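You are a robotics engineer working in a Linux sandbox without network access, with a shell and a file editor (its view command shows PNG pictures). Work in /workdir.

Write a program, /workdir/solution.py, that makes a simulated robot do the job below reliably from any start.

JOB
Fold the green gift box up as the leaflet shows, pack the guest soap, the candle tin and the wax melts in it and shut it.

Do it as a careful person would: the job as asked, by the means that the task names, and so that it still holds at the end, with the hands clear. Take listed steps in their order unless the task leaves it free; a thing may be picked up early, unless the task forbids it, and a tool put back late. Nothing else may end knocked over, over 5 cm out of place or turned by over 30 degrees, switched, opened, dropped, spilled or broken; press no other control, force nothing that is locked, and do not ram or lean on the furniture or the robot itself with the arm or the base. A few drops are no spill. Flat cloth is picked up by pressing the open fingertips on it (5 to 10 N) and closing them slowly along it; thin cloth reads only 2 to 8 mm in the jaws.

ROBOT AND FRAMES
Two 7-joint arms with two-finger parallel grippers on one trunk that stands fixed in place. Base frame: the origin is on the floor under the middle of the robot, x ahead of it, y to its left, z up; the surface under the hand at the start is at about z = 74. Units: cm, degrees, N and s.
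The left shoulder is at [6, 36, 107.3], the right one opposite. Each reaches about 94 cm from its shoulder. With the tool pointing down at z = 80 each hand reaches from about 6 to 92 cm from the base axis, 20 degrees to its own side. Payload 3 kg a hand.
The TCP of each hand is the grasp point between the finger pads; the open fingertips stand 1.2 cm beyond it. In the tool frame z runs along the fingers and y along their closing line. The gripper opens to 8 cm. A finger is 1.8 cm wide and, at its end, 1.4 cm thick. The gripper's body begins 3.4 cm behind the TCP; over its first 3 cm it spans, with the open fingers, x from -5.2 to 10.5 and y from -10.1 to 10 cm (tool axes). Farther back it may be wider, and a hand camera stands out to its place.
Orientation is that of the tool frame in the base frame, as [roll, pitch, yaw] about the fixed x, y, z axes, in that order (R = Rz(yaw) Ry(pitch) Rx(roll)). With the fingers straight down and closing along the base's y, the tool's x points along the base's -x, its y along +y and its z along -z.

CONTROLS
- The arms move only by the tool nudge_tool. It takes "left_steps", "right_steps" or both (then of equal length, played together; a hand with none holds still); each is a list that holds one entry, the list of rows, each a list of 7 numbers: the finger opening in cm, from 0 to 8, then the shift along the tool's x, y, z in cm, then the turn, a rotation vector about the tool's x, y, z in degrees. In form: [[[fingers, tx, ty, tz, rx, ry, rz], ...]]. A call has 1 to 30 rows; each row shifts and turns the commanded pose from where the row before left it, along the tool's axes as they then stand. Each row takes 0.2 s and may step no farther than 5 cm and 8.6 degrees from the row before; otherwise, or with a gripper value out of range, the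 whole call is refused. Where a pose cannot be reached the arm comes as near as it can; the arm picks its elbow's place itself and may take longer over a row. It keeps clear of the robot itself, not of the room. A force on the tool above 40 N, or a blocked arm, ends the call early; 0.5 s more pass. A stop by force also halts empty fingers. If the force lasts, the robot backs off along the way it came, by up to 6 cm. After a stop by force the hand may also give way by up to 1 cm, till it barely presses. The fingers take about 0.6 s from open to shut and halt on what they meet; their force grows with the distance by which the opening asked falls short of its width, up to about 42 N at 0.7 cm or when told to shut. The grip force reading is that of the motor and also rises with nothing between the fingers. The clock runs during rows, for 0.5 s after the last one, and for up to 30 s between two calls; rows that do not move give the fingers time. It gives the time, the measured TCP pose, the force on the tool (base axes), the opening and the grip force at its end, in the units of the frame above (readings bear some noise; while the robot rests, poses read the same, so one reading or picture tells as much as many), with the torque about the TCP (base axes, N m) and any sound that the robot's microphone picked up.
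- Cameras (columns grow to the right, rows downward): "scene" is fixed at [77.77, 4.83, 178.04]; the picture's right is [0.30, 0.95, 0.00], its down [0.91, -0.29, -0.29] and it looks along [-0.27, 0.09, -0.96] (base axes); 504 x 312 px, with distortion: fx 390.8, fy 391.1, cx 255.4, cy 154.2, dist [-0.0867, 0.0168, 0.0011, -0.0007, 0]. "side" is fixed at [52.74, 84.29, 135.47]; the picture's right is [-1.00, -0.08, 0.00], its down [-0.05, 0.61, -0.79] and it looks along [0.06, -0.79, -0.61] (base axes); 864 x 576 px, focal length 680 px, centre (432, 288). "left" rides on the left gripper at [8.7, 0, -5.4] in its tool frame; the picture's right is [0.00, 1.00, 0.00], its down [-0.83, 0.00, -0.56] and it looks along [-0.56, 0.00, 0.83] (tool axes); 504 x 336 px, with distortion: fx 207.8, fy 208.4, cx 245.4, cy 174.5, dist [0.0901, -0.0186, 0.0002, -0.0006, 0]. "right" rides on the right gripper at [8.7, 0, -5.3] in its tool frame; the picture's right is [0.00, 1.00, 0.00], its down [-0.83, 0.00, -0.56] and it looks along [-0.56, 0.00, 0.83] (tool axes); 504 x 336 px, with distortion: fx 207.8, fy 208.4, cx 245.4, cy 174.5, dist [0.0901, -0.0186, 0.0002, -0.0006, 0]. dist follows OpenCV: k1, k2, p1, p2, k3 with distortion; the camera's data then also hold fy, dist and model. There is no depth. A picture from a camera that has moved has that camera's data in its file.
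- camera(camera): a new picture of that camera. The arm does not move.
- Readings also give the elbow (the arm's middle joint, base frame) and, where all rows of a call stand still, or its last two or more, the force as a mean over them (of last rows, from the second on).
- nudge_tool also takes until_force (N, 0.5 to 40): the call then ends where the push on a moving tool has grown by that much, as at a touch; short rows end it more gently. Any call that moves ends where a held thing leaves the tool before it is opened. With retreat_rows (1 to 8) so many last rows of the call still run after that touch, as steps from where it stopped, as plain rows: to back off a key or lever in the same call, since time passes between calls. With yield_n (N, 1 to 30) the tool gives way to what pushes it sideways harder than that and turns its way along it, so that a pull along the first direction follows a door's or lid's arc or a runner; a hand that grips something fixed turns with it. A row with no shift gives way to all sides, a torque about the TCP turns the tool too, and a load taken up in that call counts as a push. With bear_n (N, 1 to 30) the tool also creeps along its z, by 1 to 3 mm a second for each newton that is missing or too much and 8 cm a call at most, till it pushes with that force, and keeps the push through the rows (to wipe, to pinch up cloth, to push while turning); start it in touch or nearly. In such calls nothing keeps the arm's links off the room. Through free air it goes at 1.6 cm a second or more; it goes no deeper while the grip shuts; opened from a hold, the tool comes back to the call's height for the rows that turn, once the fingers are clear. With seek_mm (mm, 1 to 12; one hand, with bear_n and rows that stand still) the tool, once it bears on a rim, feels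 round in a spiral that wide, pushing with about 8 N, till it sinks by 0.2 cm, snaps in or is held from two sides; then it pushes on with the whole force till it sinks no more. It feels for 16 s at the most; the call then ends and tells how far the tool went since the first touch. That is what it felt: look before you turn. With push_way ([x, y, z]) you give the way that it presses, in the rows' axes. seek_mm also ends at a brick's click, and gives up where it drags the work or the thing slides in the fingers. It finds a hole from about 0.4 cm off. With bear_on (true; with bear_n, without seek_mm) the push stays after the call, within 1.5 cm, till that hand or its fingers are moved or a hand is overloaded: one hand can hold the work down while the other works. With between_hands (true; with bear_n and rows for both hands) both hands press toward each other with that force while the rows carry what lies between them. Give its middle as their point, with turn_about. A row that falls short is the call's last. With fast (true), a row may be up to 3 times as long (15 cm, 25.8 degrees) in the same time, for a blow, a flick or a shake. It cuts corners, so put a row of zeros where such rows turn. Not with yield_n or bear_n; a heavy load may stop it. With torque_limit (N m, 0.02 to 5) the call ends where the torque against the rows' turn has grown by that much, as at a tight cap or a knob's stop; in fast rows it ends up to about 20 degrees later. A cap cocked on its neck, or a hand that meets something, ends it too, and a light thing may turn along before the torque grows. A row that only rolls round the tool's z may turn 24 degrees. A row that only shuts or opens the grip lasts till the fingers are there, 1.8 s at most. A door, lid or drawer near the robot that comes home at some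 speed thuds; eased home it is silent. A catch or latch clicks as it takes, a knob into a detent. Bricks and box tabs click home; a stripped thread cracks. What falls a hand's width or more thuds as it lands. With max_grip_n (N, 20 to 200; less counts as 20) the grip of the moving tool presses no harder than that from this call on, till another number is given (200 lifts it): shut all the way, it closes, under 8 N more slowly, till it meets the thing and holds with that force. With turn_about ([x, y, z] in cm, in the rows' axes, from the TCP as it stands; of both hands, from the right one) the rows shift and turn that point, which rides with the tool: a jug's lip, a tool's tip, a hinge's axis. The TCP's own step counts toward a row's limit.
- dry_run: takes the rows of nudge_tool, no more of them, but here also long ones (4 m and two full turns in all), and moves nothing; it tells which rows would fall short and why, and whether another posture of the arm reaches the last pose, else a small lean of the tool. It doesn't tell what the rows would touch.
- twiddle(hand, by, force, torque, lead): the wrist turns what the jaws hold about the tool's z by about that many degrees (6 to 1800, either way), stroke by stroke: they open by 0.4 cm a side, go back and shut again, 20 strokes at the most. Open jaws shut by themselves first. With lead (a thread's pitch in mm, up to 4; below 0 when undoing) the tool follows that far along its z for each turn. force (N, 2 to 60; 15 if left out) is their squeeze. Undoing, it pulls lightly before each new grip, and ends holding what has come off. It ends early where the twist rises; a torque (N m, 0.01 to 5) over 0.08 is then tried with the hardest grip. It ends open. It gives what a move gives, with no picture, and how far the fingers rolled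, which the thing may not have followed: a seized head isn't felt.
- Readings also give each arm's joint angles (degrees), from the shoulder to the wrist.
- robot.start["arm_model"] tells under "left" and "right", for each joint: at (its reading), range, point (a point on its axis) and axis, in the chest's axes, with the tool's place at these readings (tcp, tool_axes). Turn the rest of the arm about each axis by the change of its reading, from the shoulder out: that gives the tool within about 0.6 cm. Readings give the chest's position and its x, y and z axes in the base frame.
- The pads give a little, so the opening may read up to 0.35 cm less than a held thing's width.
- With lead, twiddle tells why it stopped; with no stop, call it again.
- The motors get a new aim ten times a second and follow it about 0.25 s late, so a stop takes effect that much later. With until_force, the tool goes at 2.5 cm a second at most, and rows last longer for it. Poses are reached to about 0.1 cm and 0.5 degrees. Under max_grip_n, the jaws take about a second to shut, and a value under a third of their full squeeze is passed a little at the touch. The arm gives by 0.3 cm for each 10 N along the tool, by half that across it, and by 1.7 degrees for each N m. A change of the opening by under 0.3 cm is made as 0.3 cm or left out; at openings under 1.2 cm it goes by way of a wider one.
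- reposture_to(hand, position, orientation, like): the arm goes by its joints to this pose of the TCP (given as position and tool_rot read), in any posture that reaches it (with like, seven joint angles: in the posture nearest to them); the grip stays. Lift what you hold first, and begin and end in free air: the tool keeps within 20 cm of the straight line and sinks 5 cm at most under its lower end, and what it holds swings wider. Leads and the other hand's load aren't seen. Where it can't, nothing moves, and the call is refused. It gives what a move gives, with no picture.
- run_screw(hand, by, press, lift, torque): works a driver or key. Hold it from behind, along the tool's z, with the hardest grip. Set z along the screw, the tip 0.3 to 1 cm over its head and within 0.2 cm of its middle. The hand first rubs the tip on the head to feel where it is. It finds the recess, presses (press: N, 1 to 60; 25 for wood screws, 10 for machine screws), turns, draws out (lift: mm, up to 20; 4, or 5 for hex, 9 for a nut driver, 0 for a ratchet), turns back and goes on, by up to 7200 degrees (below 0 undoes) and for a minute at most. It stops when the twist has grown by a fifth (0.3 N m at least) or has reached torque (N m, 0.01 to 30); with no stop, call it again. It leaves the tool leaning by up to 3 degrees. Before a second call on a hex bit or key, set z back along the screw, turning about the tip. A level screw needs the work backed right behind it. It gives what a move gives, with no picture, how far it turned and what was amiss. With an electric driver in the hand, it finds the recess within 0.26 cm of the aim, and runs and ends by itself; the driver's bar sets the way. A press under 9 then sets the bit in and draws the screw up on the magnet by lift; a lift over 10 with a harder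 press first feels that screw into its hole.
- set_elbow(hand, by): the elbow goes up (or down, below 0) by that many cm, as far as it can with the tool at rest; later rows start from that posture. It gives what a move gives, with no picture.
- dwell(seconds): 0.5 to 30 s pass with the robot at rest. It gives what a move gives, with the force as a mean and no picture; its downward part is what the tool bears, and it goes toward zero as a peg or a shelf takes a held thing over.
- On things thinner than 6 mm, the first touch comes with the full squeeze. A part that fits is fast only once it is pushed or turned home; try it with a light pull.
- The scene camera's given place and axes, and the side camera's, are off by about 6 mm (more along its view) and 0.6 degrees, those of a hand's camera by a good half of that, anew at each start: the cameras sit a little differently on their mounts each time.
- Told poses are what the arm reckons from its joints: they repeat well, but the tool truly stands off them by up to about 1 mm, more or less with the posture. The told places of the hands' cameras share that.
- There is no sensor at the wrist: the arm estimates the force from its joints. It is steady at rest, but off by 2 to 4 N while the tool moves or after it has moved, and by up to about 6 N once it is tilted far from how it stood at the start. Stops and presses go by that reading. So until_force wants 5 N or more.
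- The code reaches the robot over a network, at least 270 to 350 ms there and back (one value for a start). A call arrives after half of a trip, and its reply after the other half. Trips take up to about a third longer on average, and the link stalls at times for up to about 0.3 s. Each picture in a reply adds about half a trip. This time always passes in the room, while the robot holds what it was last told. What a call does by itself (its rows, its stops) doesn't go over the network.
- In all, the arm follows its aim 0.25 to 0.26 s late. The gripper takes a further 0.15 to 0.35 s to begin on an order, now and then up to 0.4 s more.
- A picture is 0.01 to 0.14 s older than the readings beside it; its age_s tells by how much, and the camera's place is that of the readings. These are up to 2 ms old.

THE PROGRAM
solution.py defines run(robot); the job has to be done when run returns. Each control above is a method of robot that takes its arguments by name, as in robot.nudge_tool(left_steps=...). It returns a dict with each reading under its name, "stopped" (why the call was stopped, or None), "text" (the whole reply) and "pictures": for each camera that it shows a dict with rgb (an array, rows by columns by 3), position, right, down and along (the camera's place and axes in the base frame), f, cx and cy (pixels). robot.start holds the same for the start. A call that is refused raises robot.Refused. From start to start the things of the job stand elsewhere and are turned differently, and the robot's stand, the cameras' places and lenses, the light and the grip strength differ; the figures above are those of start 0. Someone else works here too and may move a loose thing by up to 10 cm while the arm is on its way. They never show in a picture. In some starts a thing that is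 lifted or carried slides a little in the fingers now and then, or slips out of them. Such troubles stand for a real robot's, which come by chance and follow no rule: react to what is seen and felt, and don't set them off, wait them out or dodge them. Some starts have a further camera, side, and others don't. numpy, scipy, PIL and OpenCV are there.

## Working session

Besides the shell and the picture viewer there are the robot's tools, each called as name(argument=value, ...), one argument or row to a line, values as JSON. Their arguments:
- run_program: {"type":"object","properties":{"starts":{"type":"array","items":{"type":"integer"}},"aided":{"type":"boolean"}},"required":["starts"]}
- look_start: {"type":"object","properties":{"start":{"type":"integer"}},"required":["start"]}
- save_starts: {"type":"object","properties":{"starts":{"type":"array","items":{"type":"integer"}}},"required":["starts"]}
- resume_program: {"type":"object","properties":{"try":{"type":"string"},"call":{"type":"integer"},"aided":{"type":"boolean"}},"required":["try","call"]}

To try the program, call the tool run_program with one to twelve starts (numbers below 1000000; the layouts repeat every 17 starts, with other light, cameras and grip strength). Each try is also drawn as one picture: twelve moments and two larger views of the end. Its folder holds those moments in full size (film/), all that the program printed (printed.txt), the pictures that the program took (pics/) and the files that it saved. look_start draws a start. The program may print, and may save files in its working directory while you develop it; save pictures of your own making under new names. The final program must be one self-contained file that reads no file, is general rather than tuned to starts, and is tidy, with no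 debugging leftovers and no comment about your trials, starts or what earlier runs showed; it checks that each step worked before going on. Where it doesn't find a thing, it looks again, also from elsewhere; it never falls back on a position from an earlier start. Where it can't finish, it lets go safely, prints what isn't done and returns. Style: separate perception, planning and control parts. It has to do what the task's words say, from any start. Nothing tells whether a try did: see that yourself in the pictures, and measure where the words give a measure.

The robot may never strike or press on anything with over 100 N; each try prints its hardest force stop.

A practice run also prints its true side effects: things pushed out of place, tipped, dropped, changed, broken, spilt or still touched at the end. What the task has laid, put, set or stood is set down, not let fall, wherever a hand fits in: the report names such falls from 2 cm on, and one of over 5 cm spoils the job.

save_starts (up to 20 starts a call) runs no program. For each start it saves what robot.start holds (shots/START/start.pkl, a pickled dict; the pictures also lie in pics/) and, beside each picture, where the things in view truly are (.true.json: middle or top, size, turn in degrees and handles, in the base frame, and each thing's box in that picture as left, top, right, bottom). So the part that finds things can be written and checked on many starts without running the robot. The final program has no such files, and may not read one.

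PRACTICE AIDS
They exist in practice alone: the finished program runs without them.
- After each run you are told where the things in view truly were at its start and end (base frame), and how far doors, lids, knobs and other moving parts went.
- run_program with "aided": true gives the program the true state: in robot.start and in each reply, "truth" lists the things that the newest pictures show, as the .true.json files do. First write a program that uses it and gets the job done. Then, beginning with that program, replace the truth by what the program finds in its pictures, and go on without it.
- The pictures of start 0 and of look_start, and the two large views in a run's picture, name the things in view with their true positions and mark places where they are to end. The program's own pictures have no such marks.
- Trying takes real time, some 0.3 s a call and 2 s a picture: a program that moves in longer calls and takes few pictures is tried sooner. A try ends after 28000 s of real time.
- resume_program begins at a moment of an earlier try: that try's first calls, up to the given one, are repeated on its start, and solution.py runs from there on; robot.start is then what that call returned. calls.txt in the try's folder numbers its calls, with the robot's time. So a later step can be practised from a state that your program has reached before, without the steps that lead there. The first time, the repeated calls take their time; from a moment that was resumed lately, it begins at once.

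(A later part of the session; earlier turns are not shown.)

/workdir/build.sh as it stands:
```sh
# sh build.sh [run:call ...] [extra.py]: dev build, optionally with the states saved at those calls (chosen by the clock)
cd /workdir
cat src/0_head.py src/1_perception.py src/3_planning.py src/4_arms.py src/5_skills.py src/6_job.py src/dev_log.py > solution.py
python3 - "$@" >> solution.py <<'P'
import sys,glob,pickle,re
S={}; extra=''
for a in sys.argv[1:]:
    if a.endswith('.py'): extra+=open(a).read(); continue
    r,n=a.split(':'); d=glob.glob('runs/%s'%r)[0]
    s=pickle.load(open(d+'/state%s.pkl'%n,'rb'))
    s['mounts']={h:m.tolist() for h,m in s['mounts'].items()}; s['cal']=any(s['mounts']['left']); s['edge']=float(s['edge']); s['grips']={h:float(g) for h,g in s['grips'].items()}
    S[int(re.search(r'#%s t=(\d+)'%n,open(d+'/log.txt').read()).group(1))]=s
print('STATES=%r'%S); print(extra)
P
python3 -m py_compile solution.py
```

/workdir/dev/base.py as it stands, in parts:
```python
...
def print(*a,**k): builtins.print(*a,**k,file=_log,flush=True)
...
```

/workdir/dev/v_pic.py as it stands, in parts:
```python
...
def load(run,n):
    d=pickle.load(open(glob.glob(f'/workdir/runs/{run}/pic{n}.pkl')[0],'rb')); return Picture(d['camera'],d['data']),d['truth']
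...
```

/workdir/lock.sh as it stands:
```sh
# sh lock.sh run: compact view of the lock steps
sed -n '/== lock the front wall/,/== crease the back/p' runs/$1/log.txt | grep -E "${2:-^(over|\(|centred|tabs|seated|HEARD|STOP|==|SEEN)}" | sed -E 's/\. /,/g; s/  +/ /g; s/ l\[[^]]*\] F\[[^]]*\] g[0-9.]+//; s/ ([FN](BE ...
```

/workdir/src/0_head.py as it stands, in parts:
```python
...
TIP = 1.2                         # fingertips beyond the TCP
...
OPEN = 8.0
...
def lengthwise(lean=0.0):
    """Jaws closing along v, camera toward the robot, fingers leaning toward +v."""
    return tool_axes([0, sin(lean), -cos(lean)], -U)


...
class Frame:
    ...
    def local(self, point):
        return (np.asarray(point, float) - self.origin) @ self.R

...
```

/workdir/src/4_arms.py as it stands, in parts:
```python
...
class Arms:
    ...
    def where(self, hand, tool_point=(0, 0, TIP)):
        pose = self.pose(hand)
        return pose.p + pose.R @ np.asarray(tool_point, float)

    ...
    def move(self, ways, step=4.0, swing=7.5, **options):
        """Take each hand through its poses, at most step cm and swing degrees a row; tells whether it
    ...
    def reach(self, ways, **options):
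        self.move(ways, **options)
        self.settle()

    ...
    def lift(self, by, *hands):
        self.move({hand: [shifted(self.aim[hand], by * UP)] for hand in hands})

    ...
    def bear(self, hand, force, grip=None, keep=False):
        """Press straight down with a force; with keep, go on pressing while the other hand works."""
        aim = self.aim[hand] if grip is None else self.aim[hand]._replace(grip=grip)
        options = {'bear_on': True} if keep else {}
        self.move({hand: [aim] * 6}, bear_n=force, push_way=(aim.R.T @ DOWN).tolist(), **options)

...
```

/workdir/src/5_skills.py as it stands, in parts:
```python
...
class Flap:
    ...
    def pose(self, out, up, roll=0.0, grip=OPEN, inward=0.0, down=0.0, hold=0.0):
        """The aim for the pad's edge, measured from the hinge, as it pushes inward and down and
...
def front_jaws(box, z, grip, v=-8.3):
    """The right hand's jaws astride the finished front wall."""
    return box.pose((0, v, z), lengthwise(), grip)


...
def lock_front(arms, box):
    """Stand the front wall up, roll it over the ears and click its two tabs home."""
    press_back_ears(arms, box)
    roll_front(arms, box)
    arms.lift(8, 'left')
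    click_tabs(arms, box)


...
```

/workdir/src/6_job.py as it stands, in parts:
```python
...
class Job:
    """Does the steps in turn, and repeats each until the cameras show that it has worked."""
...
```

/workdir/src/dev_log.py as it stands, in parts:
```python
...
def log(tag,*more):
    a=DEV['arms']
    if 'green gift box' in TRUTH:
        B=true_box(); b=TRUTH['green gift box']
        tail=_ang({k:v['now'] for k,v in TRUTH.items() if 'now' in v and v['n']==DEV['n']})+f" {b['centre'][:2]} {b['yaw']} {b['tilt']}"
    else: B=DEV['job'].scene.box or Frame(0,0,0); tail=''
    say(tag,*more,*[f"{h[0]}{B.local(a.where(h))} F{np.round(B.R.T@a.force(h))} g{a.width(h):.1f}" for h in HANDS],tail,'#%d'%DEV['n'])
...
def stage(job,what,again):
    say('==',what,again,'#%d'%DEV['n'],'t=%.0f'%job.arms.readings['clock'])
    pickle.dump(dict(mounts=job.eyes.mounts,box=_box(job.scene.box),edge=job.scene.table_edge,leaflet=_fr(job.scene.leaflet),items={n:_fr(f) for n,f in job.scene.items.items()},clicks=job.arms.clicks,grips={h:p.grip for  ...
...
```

```bash
cd /workdir && sh lock.sh 097_start14 && echo ------- && sh lock.sh 097_start15
```

```text
== lock the front wall 0 #225 t=470
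over r[0.13 -9.63 5.72] F[-3,-1, 3] g5.3 FW=90 IW=56 WT=12 y4.4 #234
(pressed r[0.12 -9.28 3.71] F[-2, 3, 5] g5.3 FW=81 IW=110 WT=16 y4.4 #235
(-6.6, 4.1, 10, 3.4) r[0.12 -7.85 3.91] F[-1, 1, 3] g3.4 FW=82 IW=115 WT=13 y4.1 #236
(-6.2, 3.9, 0, 2.8) r[0.07 -7.31 3.83] F[-0,-2, 2] g2.9 FW=90 IW=120 WT=12 y4.1 #237
(-5.4, 3, 0, 3.5) r[0.18 -6.96 3.23] F[0,-6, 6] g3.6 FW=90 IW=119 WT=12 y4.1 #238
(-5.6, 1.8, 0, 3.3) r[0.17 -7.04 2,] F[2,-4, 4] g3.4 FW=90 IW=129 WT=12 y4.1 #239
(-6.4, 1.4, 0, 2.4) r[0.1 -7.47 1.67] F[1,-3, 6] g2.6 FW=90 IW=138 WT=14 y4.3 #240
(-7.2, 1.4, 0, 1.6) r[0.1 -7.82 1.63] F[2,-1, 6] g1.9 FW=91 IW=133 WT=28 y4.3 #241
centred r[0.1 -8.38 1.48] F[1,1,1] g0.9 FW=91 IW=124 WT=55 y4.9 #243
tabs 5 1.2 r[0.16 -8.06 1.42] F[-1,-1, 5] g1.4 FW=90 IW=123 WT=48 y4.6 #244
tabs 5 0.0 r[0.25 -8.29 1.32] F[-1,-1, 4] g0.9 FW=91 IW=121 WT=58 y4.8 #245
tabs 18 0.0 r[0.16 -8.36 1.31] F[-4,-5,17] g0.9 FW=90 IW=120 WT=59 y4.9 #246
tabs 18 1.2 r[0.2 -8.04 1.07] F[-3,-3,17] g1.5 FW=90 IW=117 WT=55 y4.6 #247
STOP stopped in row 6 (right hand): the held thing left the tool; the commanded pose is now the measured one #248
tabs 5 1.2 r[0.17 -8.17 1.07] F[0,-0, 3] g1.2 FW=90 IW=120 WT=55 y4.7 #249
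tabs 5 0.0 r[0.17 -8.28 1.05] F[0,-0, 3] g0.9 FW=90 IW=121 WT=59 y4.8 #250
tabs 24 0.0 r[0.18 -8.37 1.03] F[-5,-7,24] g0.9 FW=90 IW=120 WT=60 y4.9 #251
tabs 24 1.2 r[0.19 -8.25 0.93] F[-5,-5,24] g1.2 FW=90 IW=108 WT=69 y4.9 #252
tabs 5 1.2 r[0.16 -8.32 1,] F[1,-0, 5] g1.2 FW=90 IW=113 WT=65 y4.9 #253
tabs 5 0.0 r[0.21 -8.33 1.01] F[-1,-1, 8] g0.9 FW=90 IW=116 WT=64 y4.9 #254
tabs 30 0.0 r[0.13 -8.32 1,] F[-9,-7,29] g0.9 FW=90 IW=116 WT=64 y4.9 #255
tabs 30 1.2 r[0.16 -8.2 0.94] F[-7,-7,31] g1.2 FW=91 IW=108 WT=69 y4.9 #256
tabs 5 1.2 r[0.12 -8.25 0.97] F[0,-1, 4] g1.2 FW=90 IW=110 WT=66 y4.9 #257
tabs 5 0.0 r[0.12 -8.28 0.98] F[-1,-1, 6] g0.9 FW=90 IW=113 WT=67 y4.9 #258
tabs 30 0.0 r[0.13 -8.27 0.98] F[-9,-7,30] g0.9 FW=90 IW=113 WT=67 y4.9 #259
tabs 30 1.2 r[0.18 -8.22 0.95] F[-9,-5,30] g1.3 FW=91 IW=107 WT=69 y5.0 #260
SEEN 0.92 [51.37 5.08] 2.6 FW=48 IW=51 err [0.07 0.08] 0.6 FW=-5 IW=-22 WT=15 #266
== lock the front wall 1 #266 t=558
(pressed r[0.13 -8.48 4.4] F[-1, 5, 1] g3.0 FW=75 IW=83 WT=41 y5.6 #275
(-6.6, 4.1, 10, 3.4) r[0.14 -8.68 4.51] F[-5, 5,11] g3.5 FW=76 IW=87 WT=37 y5.6 #276
(-6.2, 3.9, 0, 2.8) r[0.18 -8.06 4.24] F[-1, 1, 6] g2.9 FW=82 IW=98 WT=35 y5.5 #277
(-5.4, 3, 0, 3.5) r[0.15 -7.68 3.1] F[0,1,1] g3.5 FW=85 IW=98 WT=43 y5.5 #278
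(-5.6, 1.8, 0, 3.3) r[0.11 -7.75 1.91] F[-0, 2, 2] g3.2 FW=88 IW=107 WT=46 y5.5 #279
(-6.4, 1.4, 0, 2.4) r[0.13 -8.08 1.51] F[0,2,2] g2.4 FW=89 IW=114 WT=50 y5.5 #280
(-7.2, 1.4, 0, 1.6) r[0.12 -8.35 1.46] F[-1, 3,-0] g1.6 FW=90 IW=123 WT=52 y5.4 #281
centred r[0.16 -8.38 1.59] F[-0, 1, 1] g0.9 FW=90 IW=121 WT=58 y5.3 #283
tabs 5 1.2 r[0.2 -8.19 1.34] F[-1,-1, 4] g1.1 FW=90 IW=120 WT=57 y5.1 #284
tabs 5 0.0 r[0.2 -8.3 1.31] F[-1,-1, 6] g0.9 FW=90 IW=121 WT=59 y5.2 #285
tabs 18 0.0 r[0.21 -8.29 1.3] F[-5,-3,18] g0.9 FW=90 IW=120 WT=60 y5.2 #286
tabs 18 1.2 r[0.13 -8.11 1.02] F[-3,-3,19] g1.5 FW=90 IW=114 WT=59 y5.1 #287
STOP stopped in row 6 (right hand): the held thing left the tool; the commanded pose is now the measured one #288
tabs 5 1.2 r[0.14 -8.23 1.04] F[0,-1, 4] g1.2 FW=90 IW=117 WT=59 y5.2 #289
tabs 5 0.0 r[0.15 -8.29 1.04] F[-1,-1, 4] g0.9 FW=90 IW=119 WT=60 y5.3 #290
tabs 24 0.0 r[0.17 -8.28 1.03] F[-6,-4,27] g0.9 FW=90 IW=119 WT=61 y5.3 #291
tabs 24 1.2 r[0.19 -8.2 0.93] F[-7,-4,25] g1.2 FW=90 IW=108 WT=69 y5.3 #292
tabs 5 1.2 r[0.17 -8.25 0.96] F[1,0,5] g1.2 FW=90 IW=110 WT=68 y5.3 #293
tabs 5 0.0 r[0.15 -8.36 0.96] F[0,1,5] g0.9 FW=90 IW=113 WT=67 y5.4 #294
tabs 30 0.0 r[0.16 -8.35 0.96] F[-8,-6,30] g0.9 FW=90 IW=113 WT=67 y5.4 #295
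tabs 30 1.2 r[0.19 -8.26 0.94] F[-9,-3,32] g1.2 FW=90 IW=109 WT=69 y5.4 #296
tabs 5 1.2 r[0.19 -8.38 0.94] F[0,1,5] g1.2 FW=90 IW=109 WT=69 y5.4 #297
tabs 5 0.0 r[0.18 -8.3 0.95] F[1,1,4] g0.9 FW=90 IW=112 WT=68 y5.3 #298
tabs 30 0.0 r[0.19 -8.29 0.95] F[-8,-5,30] g0.9 FW=90 IW=112 WT=68 y5.3 #299
tabs 30 1.2 r[0.21 -8.28 0.93] F[-8,-2,29] g1.2 FW=90 IW=108 WT=69 y5.4 #300
SEEN 0.93 [51.72 5.38] 2.5 FW=48 IW=52 err [0.12 0.08] 0.5 FW=-5 IW=-21 WT=15 #307
== lock the front wall 2 #307 t=646
(pressed r[0.18 -8.72 4.46] F[0,6,4] g3.0 FW=75 IW=82 WT=42 y6.4 #315
(-6.6, 4.1, 10, 3.4) r[0.18 -8.95 4.59] F[-3, 5,14] g3.5 FW=76 IW=86 WT=38 y6.4 #316
(-6.2, 3.9, 0, 2.8) r[0.26 -8.3 4.67] F[-1,-2,14] g2.8 FW=79 IW=93 WT=34 y6.3 #317
(-5.4, 3, 0, 3.5) r[0.15 -8.02 3.12] F[1,0,3] g3.5 FW=86 IW=102 WT=44 y6.3 #318
(-5.6, 1.8, 0, 3.3) r[0.15 -8.11 1.91] F[0,1,2] g3.2 FW=88 IW=110 WT=48 y6.3 #319
(-6.4, 1.4, 0, 2.4) r[0.16 -8.46 1.52] F[0,2,2] g2.4 FW=90 IW=119 WT=52 y6.3 #320
(-7.2, 1.4, 0, 1.6) r[0.26 -8.62 1.45] F[0, 7,-1] g1.7 FW=91 IW=123 WT=55 y6.3 #321
centred r[0.2 -8.37 1.54] F[-1, 1,-1] g0.9 FW=90 IW=121 WT=58 y5.8 #323
tabs 5 1.2 r[0.21 -8.23 1.05] F[-1, 0, 3] g1.1 FW=90 IW=120 WT=57 y5.7 #324
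tabs 5 0.0 r[0.22 -8.31 1.04] F[-2, 0, 6] g0.9 FW=90 IW=120 WT=59 y5.8 #325
tabs 18 0.0 r[0.23 -8.29 1.03] F[-4,-2,18] g0.9 FW=90 IW=120 WT=60 y5.8 #326
tabs 18 1.2 r[0.27 -8.13 0.95] F[-6, 0,19] g1.4 FW=91 IW=106 WT=69 y5.8 #327
tabs 5 1.2 r[0.24 -8.25 0.97] F[-2, 1, 5] g1.3 FW=90 IW=107 WT=69 y5.8 #328
tabs 5 0.0 r[0.07 -8.37 0.96] F[-1, 0, 4] g0.9 FW=90 IW=108 WT=72 y5.9 #329
tabs 24 0.0 r[0.07 -8.36 0.96] F[-7,-4,25] g0.9 FW=90 IW=109 WT=71 y5.9 #330
HEARD click, click #331
tabs 24 1.2 r[0.12 -8.19 0.81] F[-7,-1,24] g1.2 FW=90 IW=98 WT=82 y5.9 #331
seated r[0.13 -8.18 0.81] F[-6,-1,22] g1.6 FW=90 IW=98 WT=82 y5.9 #332
SEEN 0.92 [51.73 5.91] 2.9 LOCKED err [0.13 0.01] -0.1 IW=-9 WT=9 #338
== crease the back wall 0 #338 t=714
-------
== lock the front wall 0 #258 t=531
over r[-0.05 -10.24 5.62] F[-1,-7,-1] g5.2 FW=91 IW=46 WT=16 y6.8 #267
(pressed r[-0.03 -9.6 3.82] F[-2,-2, 8] g5.4 FW=90 IW=42 WT=84 y6.8 #268
(-6.6, 4.1, 10, 3.4) r[-0.07 -8.24 3.81] F[-4,-2, 2] g3.4 FW=88 IW=37 WT=92 y6.6 #269
(-6.2, 3.9, 0, 2.8) r[-0.06 -7.69 3.92] F[-3,-2, 0] g2.8 FW=87 IW=39 WT=91 y6.6 #270
(-5.4, 3, 0, 3.5) r[-0.04 -7.24 2.94] F[-4,-1,-0] g3.5 FW=88 IW=40 WT=95 y6.6 #271
(-5.6, 1.8, 0, 3.3) r[0.04 -7.37 1.96] F[-3,-1, 2] g3.3 FW=88 IW=49 WT=97 y6.6 #272
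(-6.4, 1.4, 0, 2.4) r[0.01 -7.75 1.51] F[-2, 1, 2] g2.4 FW=89 IW=61 WT=98 y6.7 #273
(-7.2, 1.4, 0, 1.6) r[0.21 -7.76 1.51] F[-3, 4, 1] g2.2 FW=89 IW=69 WT=92 y6.5 #274
centred r[0.09 -7.78 1.53] F[-2,-4, 3] g2.0 FW=90 IW=78 WT=85 y6.4 #276
tabs 5 1.2 r[0.1 -7.78 1.53] F[-3,-4, 5] g2.0 FW=90 IW=80 WT=84 y6.4 #277
tabs 5 0.0 r[0.1 -7.87 1.53] F[-3,-5, 5] g1.9 FW=90 IW=83 WT=81 y6.5 #278
tabs 18 0.0 r[0.11 -7.87 1.53] F[-7,-6,18] g1.9 FW=90 IW=85 WT=80 y6.5 #279
tabs 18 1.2 r[0.11 -7.87 1.53] F[-7,-7,18] g1.9 FW=90 IW=86 WT=80 y6.5 #280
tabs 5 1.2 r[0.12 -7.89 1.53] F[-3,-4, 5] g1.9 FW=90 IW=86 WT=79 y6.5 #281
tabs 5 0.0 r[0.12 -7.9 1.53] F[-3,-5, 5] g1.7 FW=90 IW=94 WT=75 y6.5 #282
tabs 24 0.0 r[0.15 -7.98 1.54] F[-10, -9, 24] g1.6 FW=90 IW=95 WT=74 y6.6 #283
tabs 24 1.2 r[0.18 -8.01 0.88] F[-8,-8,24] g1.6 FW=89 IW=96 WT=75 y6.7 #284
tabs 5 1.2 r[0.17 -8.02 0.88] F[-1,-4, 6] g1.6 FW=89 IW=96 WT=74 y6.7 #285
tabs 5 0.0 r[0.19 -8.07 0.87] F[-2,-2, 4] g1.6 FW=89 IW=99 WT=73 y6.7 #286
tabs 30 0.0 r[0.17 -8.12 0.91] F[-12, -9, 32] g1.5 FW=89 IW=99 WT=73 y6.8 #287
tabs 30 1.2 r[0.19 -8.1 0.91] F[-10, -8, 30] g1.5 FW=89 IW=99 WT=73 y6.8 #288
tabs 5 1.2 r[0.18 -8.11 0.92] F[-2,-3, 6] g1.5 FW=89 IW=100 WT=73 y6.8 #289
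tabs 5 0.0 r[0.15 -8.17 0.93] F[-1,-3, 6] g1.4 FW=89 IW=103 WT=71 y6.8 #290
tabs 30 0.0 r[0.16 -8.17 0.93] F[-10,-11, 30] g1.4 FW=90 IW=103 WT=71 y6.8 #291
tabs 30 1.2 r[0.2 -8.11 0.92] F[-10, -9, 30] g1.4 FW=89 IW=102 WT=72 y6.8 #292
SEEN 0.93 [62.79 6.53] 0.8 FW=50 IW=49 err [-0.01 0.03] -0.2 IW=-9 #298
== lock the front wall 1 #298 t=621
(pressed r[-0.05 -8.36 4.37] F[-0, 2, 2] g2.9 FW=78 IW=62 WT=61 y7.1 #307
(-6.6, 4.1, 10, 3.4) r[0.05 -8.63 4.43] F[-6, 1,10] g3.5 FW=77 IW=73 WT=51 y7.1 #308
(-6.2, 3.9, 0, 2.8) r[0.05 -8.13 4.3] F[-2,-1, 7] g2.8 FW=82 IW=82 WT=49 y7.1 #309
(-5.4, 3, 0, 3.5) r[0.04 -7.68 3.22] F[-0,-3, 3] g3.5 FW=84 IW=85 WT=54 y7.1 #310
(-5.6, 1.8, 0, 3.3) r[0.01 -7.79 1.94] F[-0,-2, 1] g3.3 FW=87 IW=97 WT=57 y7.1 #311
(-6.4, 1.4, 0, 2.4) r[-0.02 -8.17 1.48] F[-1,-1, 1] g2.4 FW=89 IW=102 WT=64 y7.1 #312
(-7.2, 1.4, 0, 1.6) r[-0.01 -8.55 1.38] F[-3, 0,-2] g1.6 FW=90 IW=108 WT=69 y7.1 #313
centred r[-0.13 -8.41 1.49] F[-2,-2,-1] g0.9 FW=90 IW=104 WT=76 y6.9 #315
HEARD click, click #316
tabs 5 1.2 r[-0.06 -8.25 0.8] F[-3,-2, 5] g1.2 FW=90 IW=98 WT=81 y6.8 #316
tabs 5 0.0 r[-0.03 -8.38 0.79] F[-3,-2, 4] g0.9 FW=90 IW=99 WT=81 y6.9 #317
tabs 18 0.0 r[-0.02 -8.38 0.79] F[-9,-5,18] g0.9 FW=90 IW=99 WT=81 y6.9 #318
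tabs 18 1.2 r[-0.01 -8.24 0.71] F[-6,-4,16] g1.2 FW=90 IW=92 WT=87 y6.9 #319
seated r[0, -8.22 0.69] F[-9,-6,22] g1.6 FW=90 IW=90 WT=89 y6.9 #320
SEEN 0.91 [62.98 6.98] 0.9 LOCKED err [0.08 0.08] -0.1 #326
== crease the back wall 0 #326 t=682
```

```bash
cd /workdir && python3 - <<'E'
import pickle,glob
for r in ('097_start14','097_start16'):
    f=sorted(glob.glob(f'runs/{r}/pic*.pkl'),key=lambda f:int(f.split('pic')[-1][:-4]))[-1]
    t=pickle.load(open(f,'rb'))['truth']
    print(r,f,[(k,t[k]['centre'],t[k].get('tilt'),t[k]['n']) for k in ('guest soap','candle tin','wax melts','green gift box')])
E
grep -B4 -A2 "^MOVED" runs/097_start12/log.txt | sed -E 's/\. /,/g; s/  +/ /g; s/\[ /[/g' | cut -c1-170; grep -E "^(dragged|SEEN)" runs/097_start16/log.txt | head -11 | sed -E 's/ l\[.*g8.0//; s/  +/ /g' | cut -c1-80
```

```text
097_start14 runs/097_start14/pic482.pkl [('guest soap', [53.7, 9.0, 75.4], 0, 482), ('candle tin', [47.8, 8.1, 75.4], 0, 482), ('wax melts', [51.9, 1.8, 75.3], 0, 482), ('green gift box', [51.5, 5.8, 74.1], 0, 482)]
097_start16 runs/097_start16/pic430.pkl [('guest soap', [64.9, 8.8, 75.4], 0, 430), ('candle tin', [58.9, 8.3, 75.4], 0, 430), ('wax melts', [62.5, 1.9, 75.3], 0, 430), ('green gift box', [62.4, 5.8, 74.1], 0, 430)]
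SEEN 0.96 [51.38 5.67] -1.6 Fw=92 Nw=92 err [0.18 0.07] 0.4 #147
ITEMS g*[60.59 -25.96] 166 e0.2/0 c*[43.39 -25.36] 0 e0.2/0 w[38.28 -35, ] 106 e0.2/0 #147
== break the creases of the sides 0 #147 t=293
== bring the blank within reach 0 #147 t=293
MOVED green gift box [-2.3 -0.8 0,] #153
dragged l[-0.31 8.86 0.39] F[2, 2,12.] g8.0 r[1.46 -28.04 28.98] F[0,3,1.] g8.0 FS=0 Fw=92 NS=1 Nw=91 [49.0, 4.8] -4.0 0 #153
SEEN 0.96 [48.95 4.9 ] -3.9 Fw=92 Nw=92 err [0.15 0.1 ] 0.1 #159
SEEN 0.66 [64.74 9.88] -25.2 err [-0.16 0.58] -0.2 #7
SEEN 0.98 [65.07 9.29] -24.9 err [ 0.17 -0.01] 0.1 #15
SEEN 0.98 [65.08 9.3 ] -24.9 err [0.18 0. ] 0.1 #26
dragged [61.1, 7.2] -13.0 0 #32
SEEN 0.95 [61.14 7.24] -13.5 err [0.14 0.04] -0.5 #39
dragged [60.4, 6.5] -10.0 0 #45
SEEN 0.96 [60.46 6.51] -9.5 err [0.16 0.01] -0.5 #51
dragged [60.4, 6.2] -8.0 0 #58
SEEN 0.96 [60.54 6.22] -7.6 err [0.14 0.02] 0.4 #64
dragged [60.4, 6.1] -7.0 0 #71
SEEN 0.97 [60.54 6.08] -6.5 err [ 0.14 -0.02] 0.5 #77
```

```bash
cd /workdir && for r in 095_start0 095_start2 095_start4 095_start5 095_start8 097_start10 097_start11 097_start12 097_start16; do echo "$r $(sh lock.sh $r '^(over|\(pressed|centred|HEARD|seated)' | sed -E 's/ r\[[^]]*\]//; s/ F\[[^]]*\]//; s/ y[0-9.-]+//; s/ FW=[0-9]+//; s/HEARD click,? ?(click)?/CLICK/' | tr '\n' ' ')"; done
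cat > dev/x_roll.py <<'E'
def roll_front(arms, box):
    def pad(side, v, z, lean, grip):
        return box.pose((0, v, z), lengthwise(lean), grip, (0, side * grip / 2, TIP))
    inner, outer = partial(pad, 1), partial(pad, -1)
    arms.reach({'right': [inner(-17, 12, 20, 5.3), inner(-17.5, 6.5, 20, 5.3)]})
    arms.move({'right': [inner(-11, 6.2, 20, 5.3)]}, step=0.6); log('(start')
    for place in ((-10,6.2,20,5.3),(-9.3,6.2,20,5.3),(-8.6,6.2,20,5.3),(-7.9,6.15,20,5.3),(-7.5,5.8,20,5.3),(-7.3,5.3,20,5.3),(-7.0,4.8,20,5.3),(-6.8,4.4,20,5.3),
                  (-6.6, 4.1, 10, 3.4), (-6.2, 3.9, 0, 2.8), (-5.4, 3, 0, 3.5), (-5.4, 1.1, 0, 3.5), (-6.4, 1.3, 0, 2.4), (-7.2, 1.6, 0, 1.6)):
        arms.move({'right': [inner(*place)] * 2}, step=0.4)
        log(str(place))
def click_tabs(arms, box):
    level = box.local(arms.where('right'))[1]
    arms.move({'right': [front_jaws(box, 1.6, 1.6, level)] + [front_jaws(box, 1.8, 0.0, level)] * 4}, step=0.4)
    log('centred')
    for force in (18, 24, 30, 30):
        for push, grip in ((5, 1.25), (5, 0.0), (force, 0.0), (force, 1.25), (force, 0.0), (force, 1.25)):
            if arms.clicks < 2:
                arms.bear('right', push, grip)
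                log('tabs %d %.1f' % (push, grip))
    arms.bear('right', 28, 1.6)
    log('seated')
    arms.grip('right', OPEN); arms.lift(8,'right'); log('(free')
def _do(s):
    stage(s,'lock the front wall',0); lock_front(s.arms,s.scene.box)
Job.do=_do
E
sh build.sh 097_start14:225 097_start15:258 dev/x_roll.py
```

```text
095_start0 over g5.2 IW=49 WT=15 #263 (pressed g5.4 IW=51 WT=71 #264 centred g0.9 IW=107 WT=73 #274 CLICK #276 seated g1.6 IW=90 WT=89 #279 
095_start2 over g5.2 IW=37 WT=29 #304 (pressed g5.3 IW=36 WT=82 #305 centred g1.7 IW=88 WT=78 #314 CLICK #318 seated g1.6 IW=90 WT=89 #319 
095_start4 over g5.2 IW=43 WT=22 #299 (pressed g5.3 IW=40 WT=79 #300 centred g0.9 IW=107 WT=74 #308 CLICK #312 seated g1.6 IW=90 WT=89 #313 
095_start5 over g5.2 IW=46 WT=19 #273 (pressed g5.3 IW=50 WT=68 #274 centred g0.9 IW=107 WT=73 #282 CLICK #286 seated g1.7 IW=90 WT=89 #287 
095_start8 over g5.2 IW=38 WT=27 #265 (pressed g5.3 IW=40 WT=68 #266 centred g0.9 IW=107 WT=73 #277 CLICK #285 seated g1.6 IW=91 WT=88 #286 
097_start10 over g5.2 IW=36 WT=26 #254 (pressed g5.3 IW=34 WT=75 #255 centred g0.9 IW=107 WT=73 #263 CLICK #265 seated g1.6 IW=90 WT=89 #268 
097_start11 over g5.2 IW=48 WT=17 #221 (pressed g5.4 IW=49 WT=71 #222 centred g0.9 IW=107 WT=73 #230 CLICK #234 seated g1.6 IW=90 WT=89 #235 
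097_start12 over g5.2 IW=54 WT=14 #285 (pressed g5.3 IW=57 WT=66 #286 centred g0.9 IW=107 WT=73 #294 CLICK #298 seated g1.6 IW=90 WT=89 #299 
097_start16 over g5.2 IW=46 WT=16 #244 (pressed g5.3 IW=44 WT=78 #245 centred g1.7 IW=88 WT=78 #253 CLICK #257 seated g1.6 IW=90 WT=89 #258 
```

resume_program(
  try="097_start14",
  call=225,
  aided=true,
)

```text
start 14: the program ran to its end; ended at 534 s after 31 calls; force stops 0; side effects: none; picture: runs/098_start14/film.png
truly, at the start (base frame, cm): green gift box middle [57.9, -1.8, 74.1], turned 8.0 degrees; guest soap middle [73.3, -24.1, 75.1], turned -170.0 degrees; green gift box inside top [57.9, -1.6, 74.3], turned 8.0 degrees; candle tin middle [46.3, -23.3, 75.1], turned -152.0 degrees; wax melts middle [58.0, -31.9, 75.0], turned 76.0 degrees; green gift box left back ear middle [45.9, 7.8, 74.1], turned to 0.0 degrees (shut 90.0, open 0.0); green gift box left side middle [47.4, -3.2, 74.1], turned to -0.0 degrees (shut 90.0, open 0.0); green gift box back wall middle [56.4, 9.3, 74.1], turned to -0.0 degrees (shut 90.0, open 0.0); green gift box left lid wing middle [45.4, 18.9, 74.1], turned to 0.0 degrees (shut 90.0, open 0.0); green gift box left front ear middle [48.9, -14.4, 74.1], turned to -0.0 degrees (shut 90.0, open 0.0); green gift box lid middle [55.0, 19.8, 74.1], turned to 0.0 degrees (shut 90.0, open 0.0); green gift box inner wall middle [60.2, -18.4, 74.1], turned to 0.0 degrees (shut 90.0, open 0.0); green gift box wall top middle [59.8, -15.7, 74.1], turned to -0.0 degrees (shut 90.0, open 0.0); green gift box right back ear middle [67.0, 10.7, 74.1], turned to 0.0 degrees (shut 90.0, open 0.0); green gift box front wall middle [59.4, -12.9, 74.1], turned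 to -0.0 degrees (shut 90.0, open 0.0); green gift box right side middle [68.5, -0.3, 74.1], turned to -0.0 degrees (shut 90.0, open 0.0)
truly, at the end (base frame, cm): green gift box middle [51.2, 4.8, 74.2], turned 2.0 degrees; guest soap middle [73.3, -24.1, 75.1], turned -170.0 degrees; green gift box inside top [51.2, 5.0, 74.3], turned 2.0 degrees; candle tin middle [42.5, -27.2, 75.1], turned -152.0 degrees; wax melts middle [58.0, -31.9, 75.0], turned 76.0 degrees; green gift box wall top middle [51.6, -3.5, 79.2], turned to 89.6 degrees (shut 90.0, open 0.0); green gift box inner wall middle [51.6, -3.2, 76.7], turned to 89.6 degrees (shut 90.0, open 0.0); green gift box front wall middle [51.6, -3.9, 76.7], turned to 89.4 degrees (shut 90.0, open 0.0); green gift box right front ear middle [56.9, -3.3, 76.7], turned to 89.6 degrees (shut 90.0, open 0.0); green gift box left front ear middle [46.4, -3.8, 76.7], turned to 89.6 degrees (shut 90.0, open 0.0); green gift box right back ear middle [56.3, 13.4, 76.7], turned to 88.0 degrees (shut 90.0, open 0.0); green gift box left back ear middle [45.5, 13.0, 76.7], turned to 87.6 degrees (shut 90.0, open 0.0); green gift box right side middle [59.4, 5.2, 76.7], turned to 89.2 degrees (shut 90.0, open 0.0); green gift box left side middle [43.1, 4.5, 76.7], turned to 89.2 degrees (shut 90.0, open 0.0); green gift box back wall middle [50.8, 16.0, 74.2], turned to -0.0 degrees (shut 90.0, open 0.0); green gift box lid middle [50.3, 26.6, 74.1], turned to 0.0 degrees (shut 90.0, open 0.0)
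truly, parts that move: green gift box left back ear turns from 90 (shut) to 0 (open) degrees: 0 at the start, -8.7 to 167.9 on the way, 87.6 at the end; green gift box left side turns from 90 (shut) to 0 (open) degrees: -0 at the start, -0 to 141.2 on the way, 89.2 at the end; green gift box back wall turns from 90 (shut) to 0 (open) degrees: -0 at the start, -0.1 to 1.1 on the way, -0 at the end; green gift box left lid wing turns from 90 (shut) to 0 (open) degrees: 0 at the start, 0 to 165.4 on the way, 90.4 at the end; green gift box left front ear turns from 90 (shut) to 0 (open) degrees: -0 at the start, -8.6 to 166.7 on the way, 89.6 at the end; green gift box lid turns from 90 (shut) to 0 (open) degrees: 0 at the start, -0.1 to 0.2 on the way, 0 at the end; green gift box inner wall turns from 90 (shut) to 0 (open) degrees: 0 at the start, 0 to 109.1 on the way, 89.6 at the end; green gift box wall top turns from 90 (shut) to 0 (open) degrees: -0 at the start, -0 to 96.8 on the way, 89.6 at the end
The box is folded, packed and shut.
```

```bash
cd /workdir && sh lock.sh $(ls runs | tail -1)
```

```text
== lock the front wall 0 #0 t=472
(start r[0.22 -13.51 5.44] F[-0,-0, 7] g5.3 FW=75 IW=33 WT=6 y4.4 #8
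(-10, 6.2, 20, 5.3) r[0.22 -12.45 5.54] F[-0, 1, 6] g5.3 FW=84 IW=33 WT=6 y4.4 #9
(-9.3, 6.2, 20, 5.3) r[0.21 -11.76 5.47] F[1,1,5] g5.3 FW=90 IW=33 WT=6 y4.4 #10
(-8.6, 6.2, 20, 5.3) r[0.2 -11.34 5.32] F[-0,-4, 2] g5.2 FW=91 IW=39 WT=12 y4.4 #11
(-7.9, 6.15, 20, 5.3) r[0.2 -10.71 5.31] F[-0,-5, 3] g5.2 FW=91 IW=45 WT=17 y4.5 #12
(-7.5, 5.8, 20, 5.3) r[0.19 -10.38 5.18] F[-2,-8, 7] g5.2 FW=91 IW=45 WT=24 y4.5 #13
(-7.3, 5.3, 20, 5.3) r[0.25 -10.01 4.89] F[-2,-5,11] g5.3 FW=91 IW=40 WT=47 y4.5 #14
(-7.0, 4.8, 20, 5.3) r[0.29 -9.58 4.49] F[-1,-2,14] g5.3 FW=91 IW=39 WT=63 y4.5 #15
(-6.8, 4.4, 20, 5.3) r[0.3 -9.37 4.37] F[-1,-4,18] g5.3 FW=91 IW=38 WT=65 y4.5 #16
(-6.6, 4.1, 10, 3.4) r[0.35 -8.25 4.82] F[-1,-3,19] g3.4 FW=91 IW=40 WT=67 y4.5 #17
(-6.2, 3.9, 0, 2.8) r[0.36 -7.47 4.88] F[1,-1,19] g2.7 FW=91 IW=44 WT=67 y4.5 #18
(-5.4, 3, 0, 3.5) r[0.16 -7.05 3.18] F[-0, 1, 4] g3.5 FW=90 IW=50 WT=81 y4.5 #19
(-5.4, 1.1, 0, 3.5) r[0.09 -7.14 1.15] F[-2, 3, 3] g3.5 FW=90 IW=53 WT=97 y4.5 #20
(-6.4, 1.3, 0, 2.4) r[0.16 -7.54 1.31] F[0,3,1] g2.5 FW=89 IW=62 WT=97 y4.5 #21
(-7.2, 1.6, 0, 1.6) r[0.13 -7.79 1.69] F[0,5,1] g2.0 FW=89 IW=79 WT=85 y4.5 #22
centred r[0.19 -8.24 1.79] F[1,0,0] g1.0 FW=90 IW=109 WT=69 y4.7 #24
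tabs 5 1.2 r[0.14 -8.27 1.08] F[0,0,1] g1.2 FW=90 IW=103 WT=76 y4.8 #25
tabs 5 0.0 r[0.14 -8.31 1.08] F[-5,-1,14] g0.9 FW=90 IW=104 WT=77 y4.8 #26
tabs 18 0.0 r[0.17 -8.31 1.08] F[-5,-3,18] g0.9 FW=90 IW=103 WT=77 y4.8 #27
HEARD click, click #28
tabs 18 1.2 r[0.19 -8.21 0.78] F[-3,-2,19] g1.3 FW=90 IW=94 WT=86 y4.8 #28
seated r[0.2 -8.15 0.74] F[-9,-4,29] g1.6 FW=91 IW=90 WT=89 y4.8 #29
(free r[0.19 -8.19 7.6] F[0,1,0] g8.0 FW=89 IW=90 WT=90 y4.8 #31
```

```bash
cd /workdir && ls && wc -l src/* && cat build.sh && cat dev/x_roll.py
```

```text
__pycache__
brief.sh
build.sh
dev
geo0.py
grid.py
last.sh
lock.sh
ortho.py
pics
q.sh
runs
shots
show.sh
solution.py
src
src_bak1
start0
sum.sh
tabs.sh
v
  223 src/0_head.py
  303 src/1_perception.py
  212 src/3_planning.py
  225 src/4_arms.py
  527 src/5_skills.py
  317 src/6_job.py
   83 src/dev_log.py
   59 src/dev_run.py
    9 src/t1.py
 1958 total
# sh build.sh [run:call ...] [extra.py]: dev build, optionally with the states saved at those calls (chosen by the clock)
cd /workdir
cat src/0_head.py src/1_perception.py src/3_planning.py src/4_arms.py src/5_skills.py src/6_job.py src/dev_log.py > solution.py
python3 - "$@" >> solution.py <<'P'
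import sys,glob,pickle,re
S={}; extra=''
for a in sys.argv[1:]:
    if a.endswith('.py'): extra+=open(a).read(); continue
    r,n=a.split(':'); d=glob.glob('runs/%s'%r)[0]
    s=pickle.load(open(d+'/state%s.pkl'%n,'rb'))
    s['mounts']={h:m.tolist() for h,m in s['mounts'].items()}; s['cal']=any(s['mounts']['left']); s['edge']=float(s['edge']); s['grips']={h:float(g) for h,g in s['grips'].items()}
    S[int(re.search(r'#%s t=(\d+)'%n,open(d+'/log.txt').read()).group(1))]=s
print('STATES=%r'%S); print(extra)
P
python3 -m py_compile solution.py
def roll_front(arms, box):
    def pad(side, v, z, lean, grip):
        return box.pose((0, v, z), lengthwise(lean), grip, (0, side * grip / 2, TIP))
    inner, outer = partial(pad, 1), partial(pad, -1)
    arms.reach({'right': [inner(-17, 12, 20, 5.3), inner(-17.5, 6.5, 20, 5.3)]})
    arms.move({'right': [inner(-11, 6.2, 20, 5.3)]}, step=0.6); log('(start')
    for place in ((-10,6.2,20,5.3),(-9.3,6.2,20,5.3),(-8.6,6.2,20,5.3),(-7.9,6.15,20,5.3),(-7.5,5.8,20,5.3),(-7.3,5.3,20,5.3),(-7.0,4.8,20,5.3),(-6.8,4.4,20,5.3),
                  (-6.6, 4.1, 10, 3.4), (-6.2, 3.9, 0, 2.8), (-5.4, 3, 0, 3.5), (-5.4, 1.1, 0, 3.5), (-6.4, 1.3, 0, 2.4), (-7.2, 1.6, 0, 1.6)):
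        arms.move({'right': [inner(*place)] * 2}, step=0.4)
        log(str(place))
def click_tabs(arms, box):
    level = box.local(arms.where('right'))[1]
    arms.move({'right': [front_jaws(box, 1.6, 1.6, level)] + [front_jaws(box, 1.8, 0.0, level)] * 4}, step=0.4)
    log('centred')
    for force in (18, 24, 30, 30):
        for push, grip in ((5, 1.25), (5, 0.0), (force, 0.0), (force, 1.25), (force, 0.0), (force, 1.25)):
            if arms.clicks < 2:
                arms.bear('right', push, grip)
                log('tabs %d %.1f' % (push, grip))
    arms.bear('right', 28, 1.6)
    log('seated')
    arms.grip('right', OPEN); arms.lift(8,'right'); log('(free')
def _do(s):
    stage(s,'lock the front wall',0); lock_front(s.arms,s.scene.box)
Job.do=_do
```

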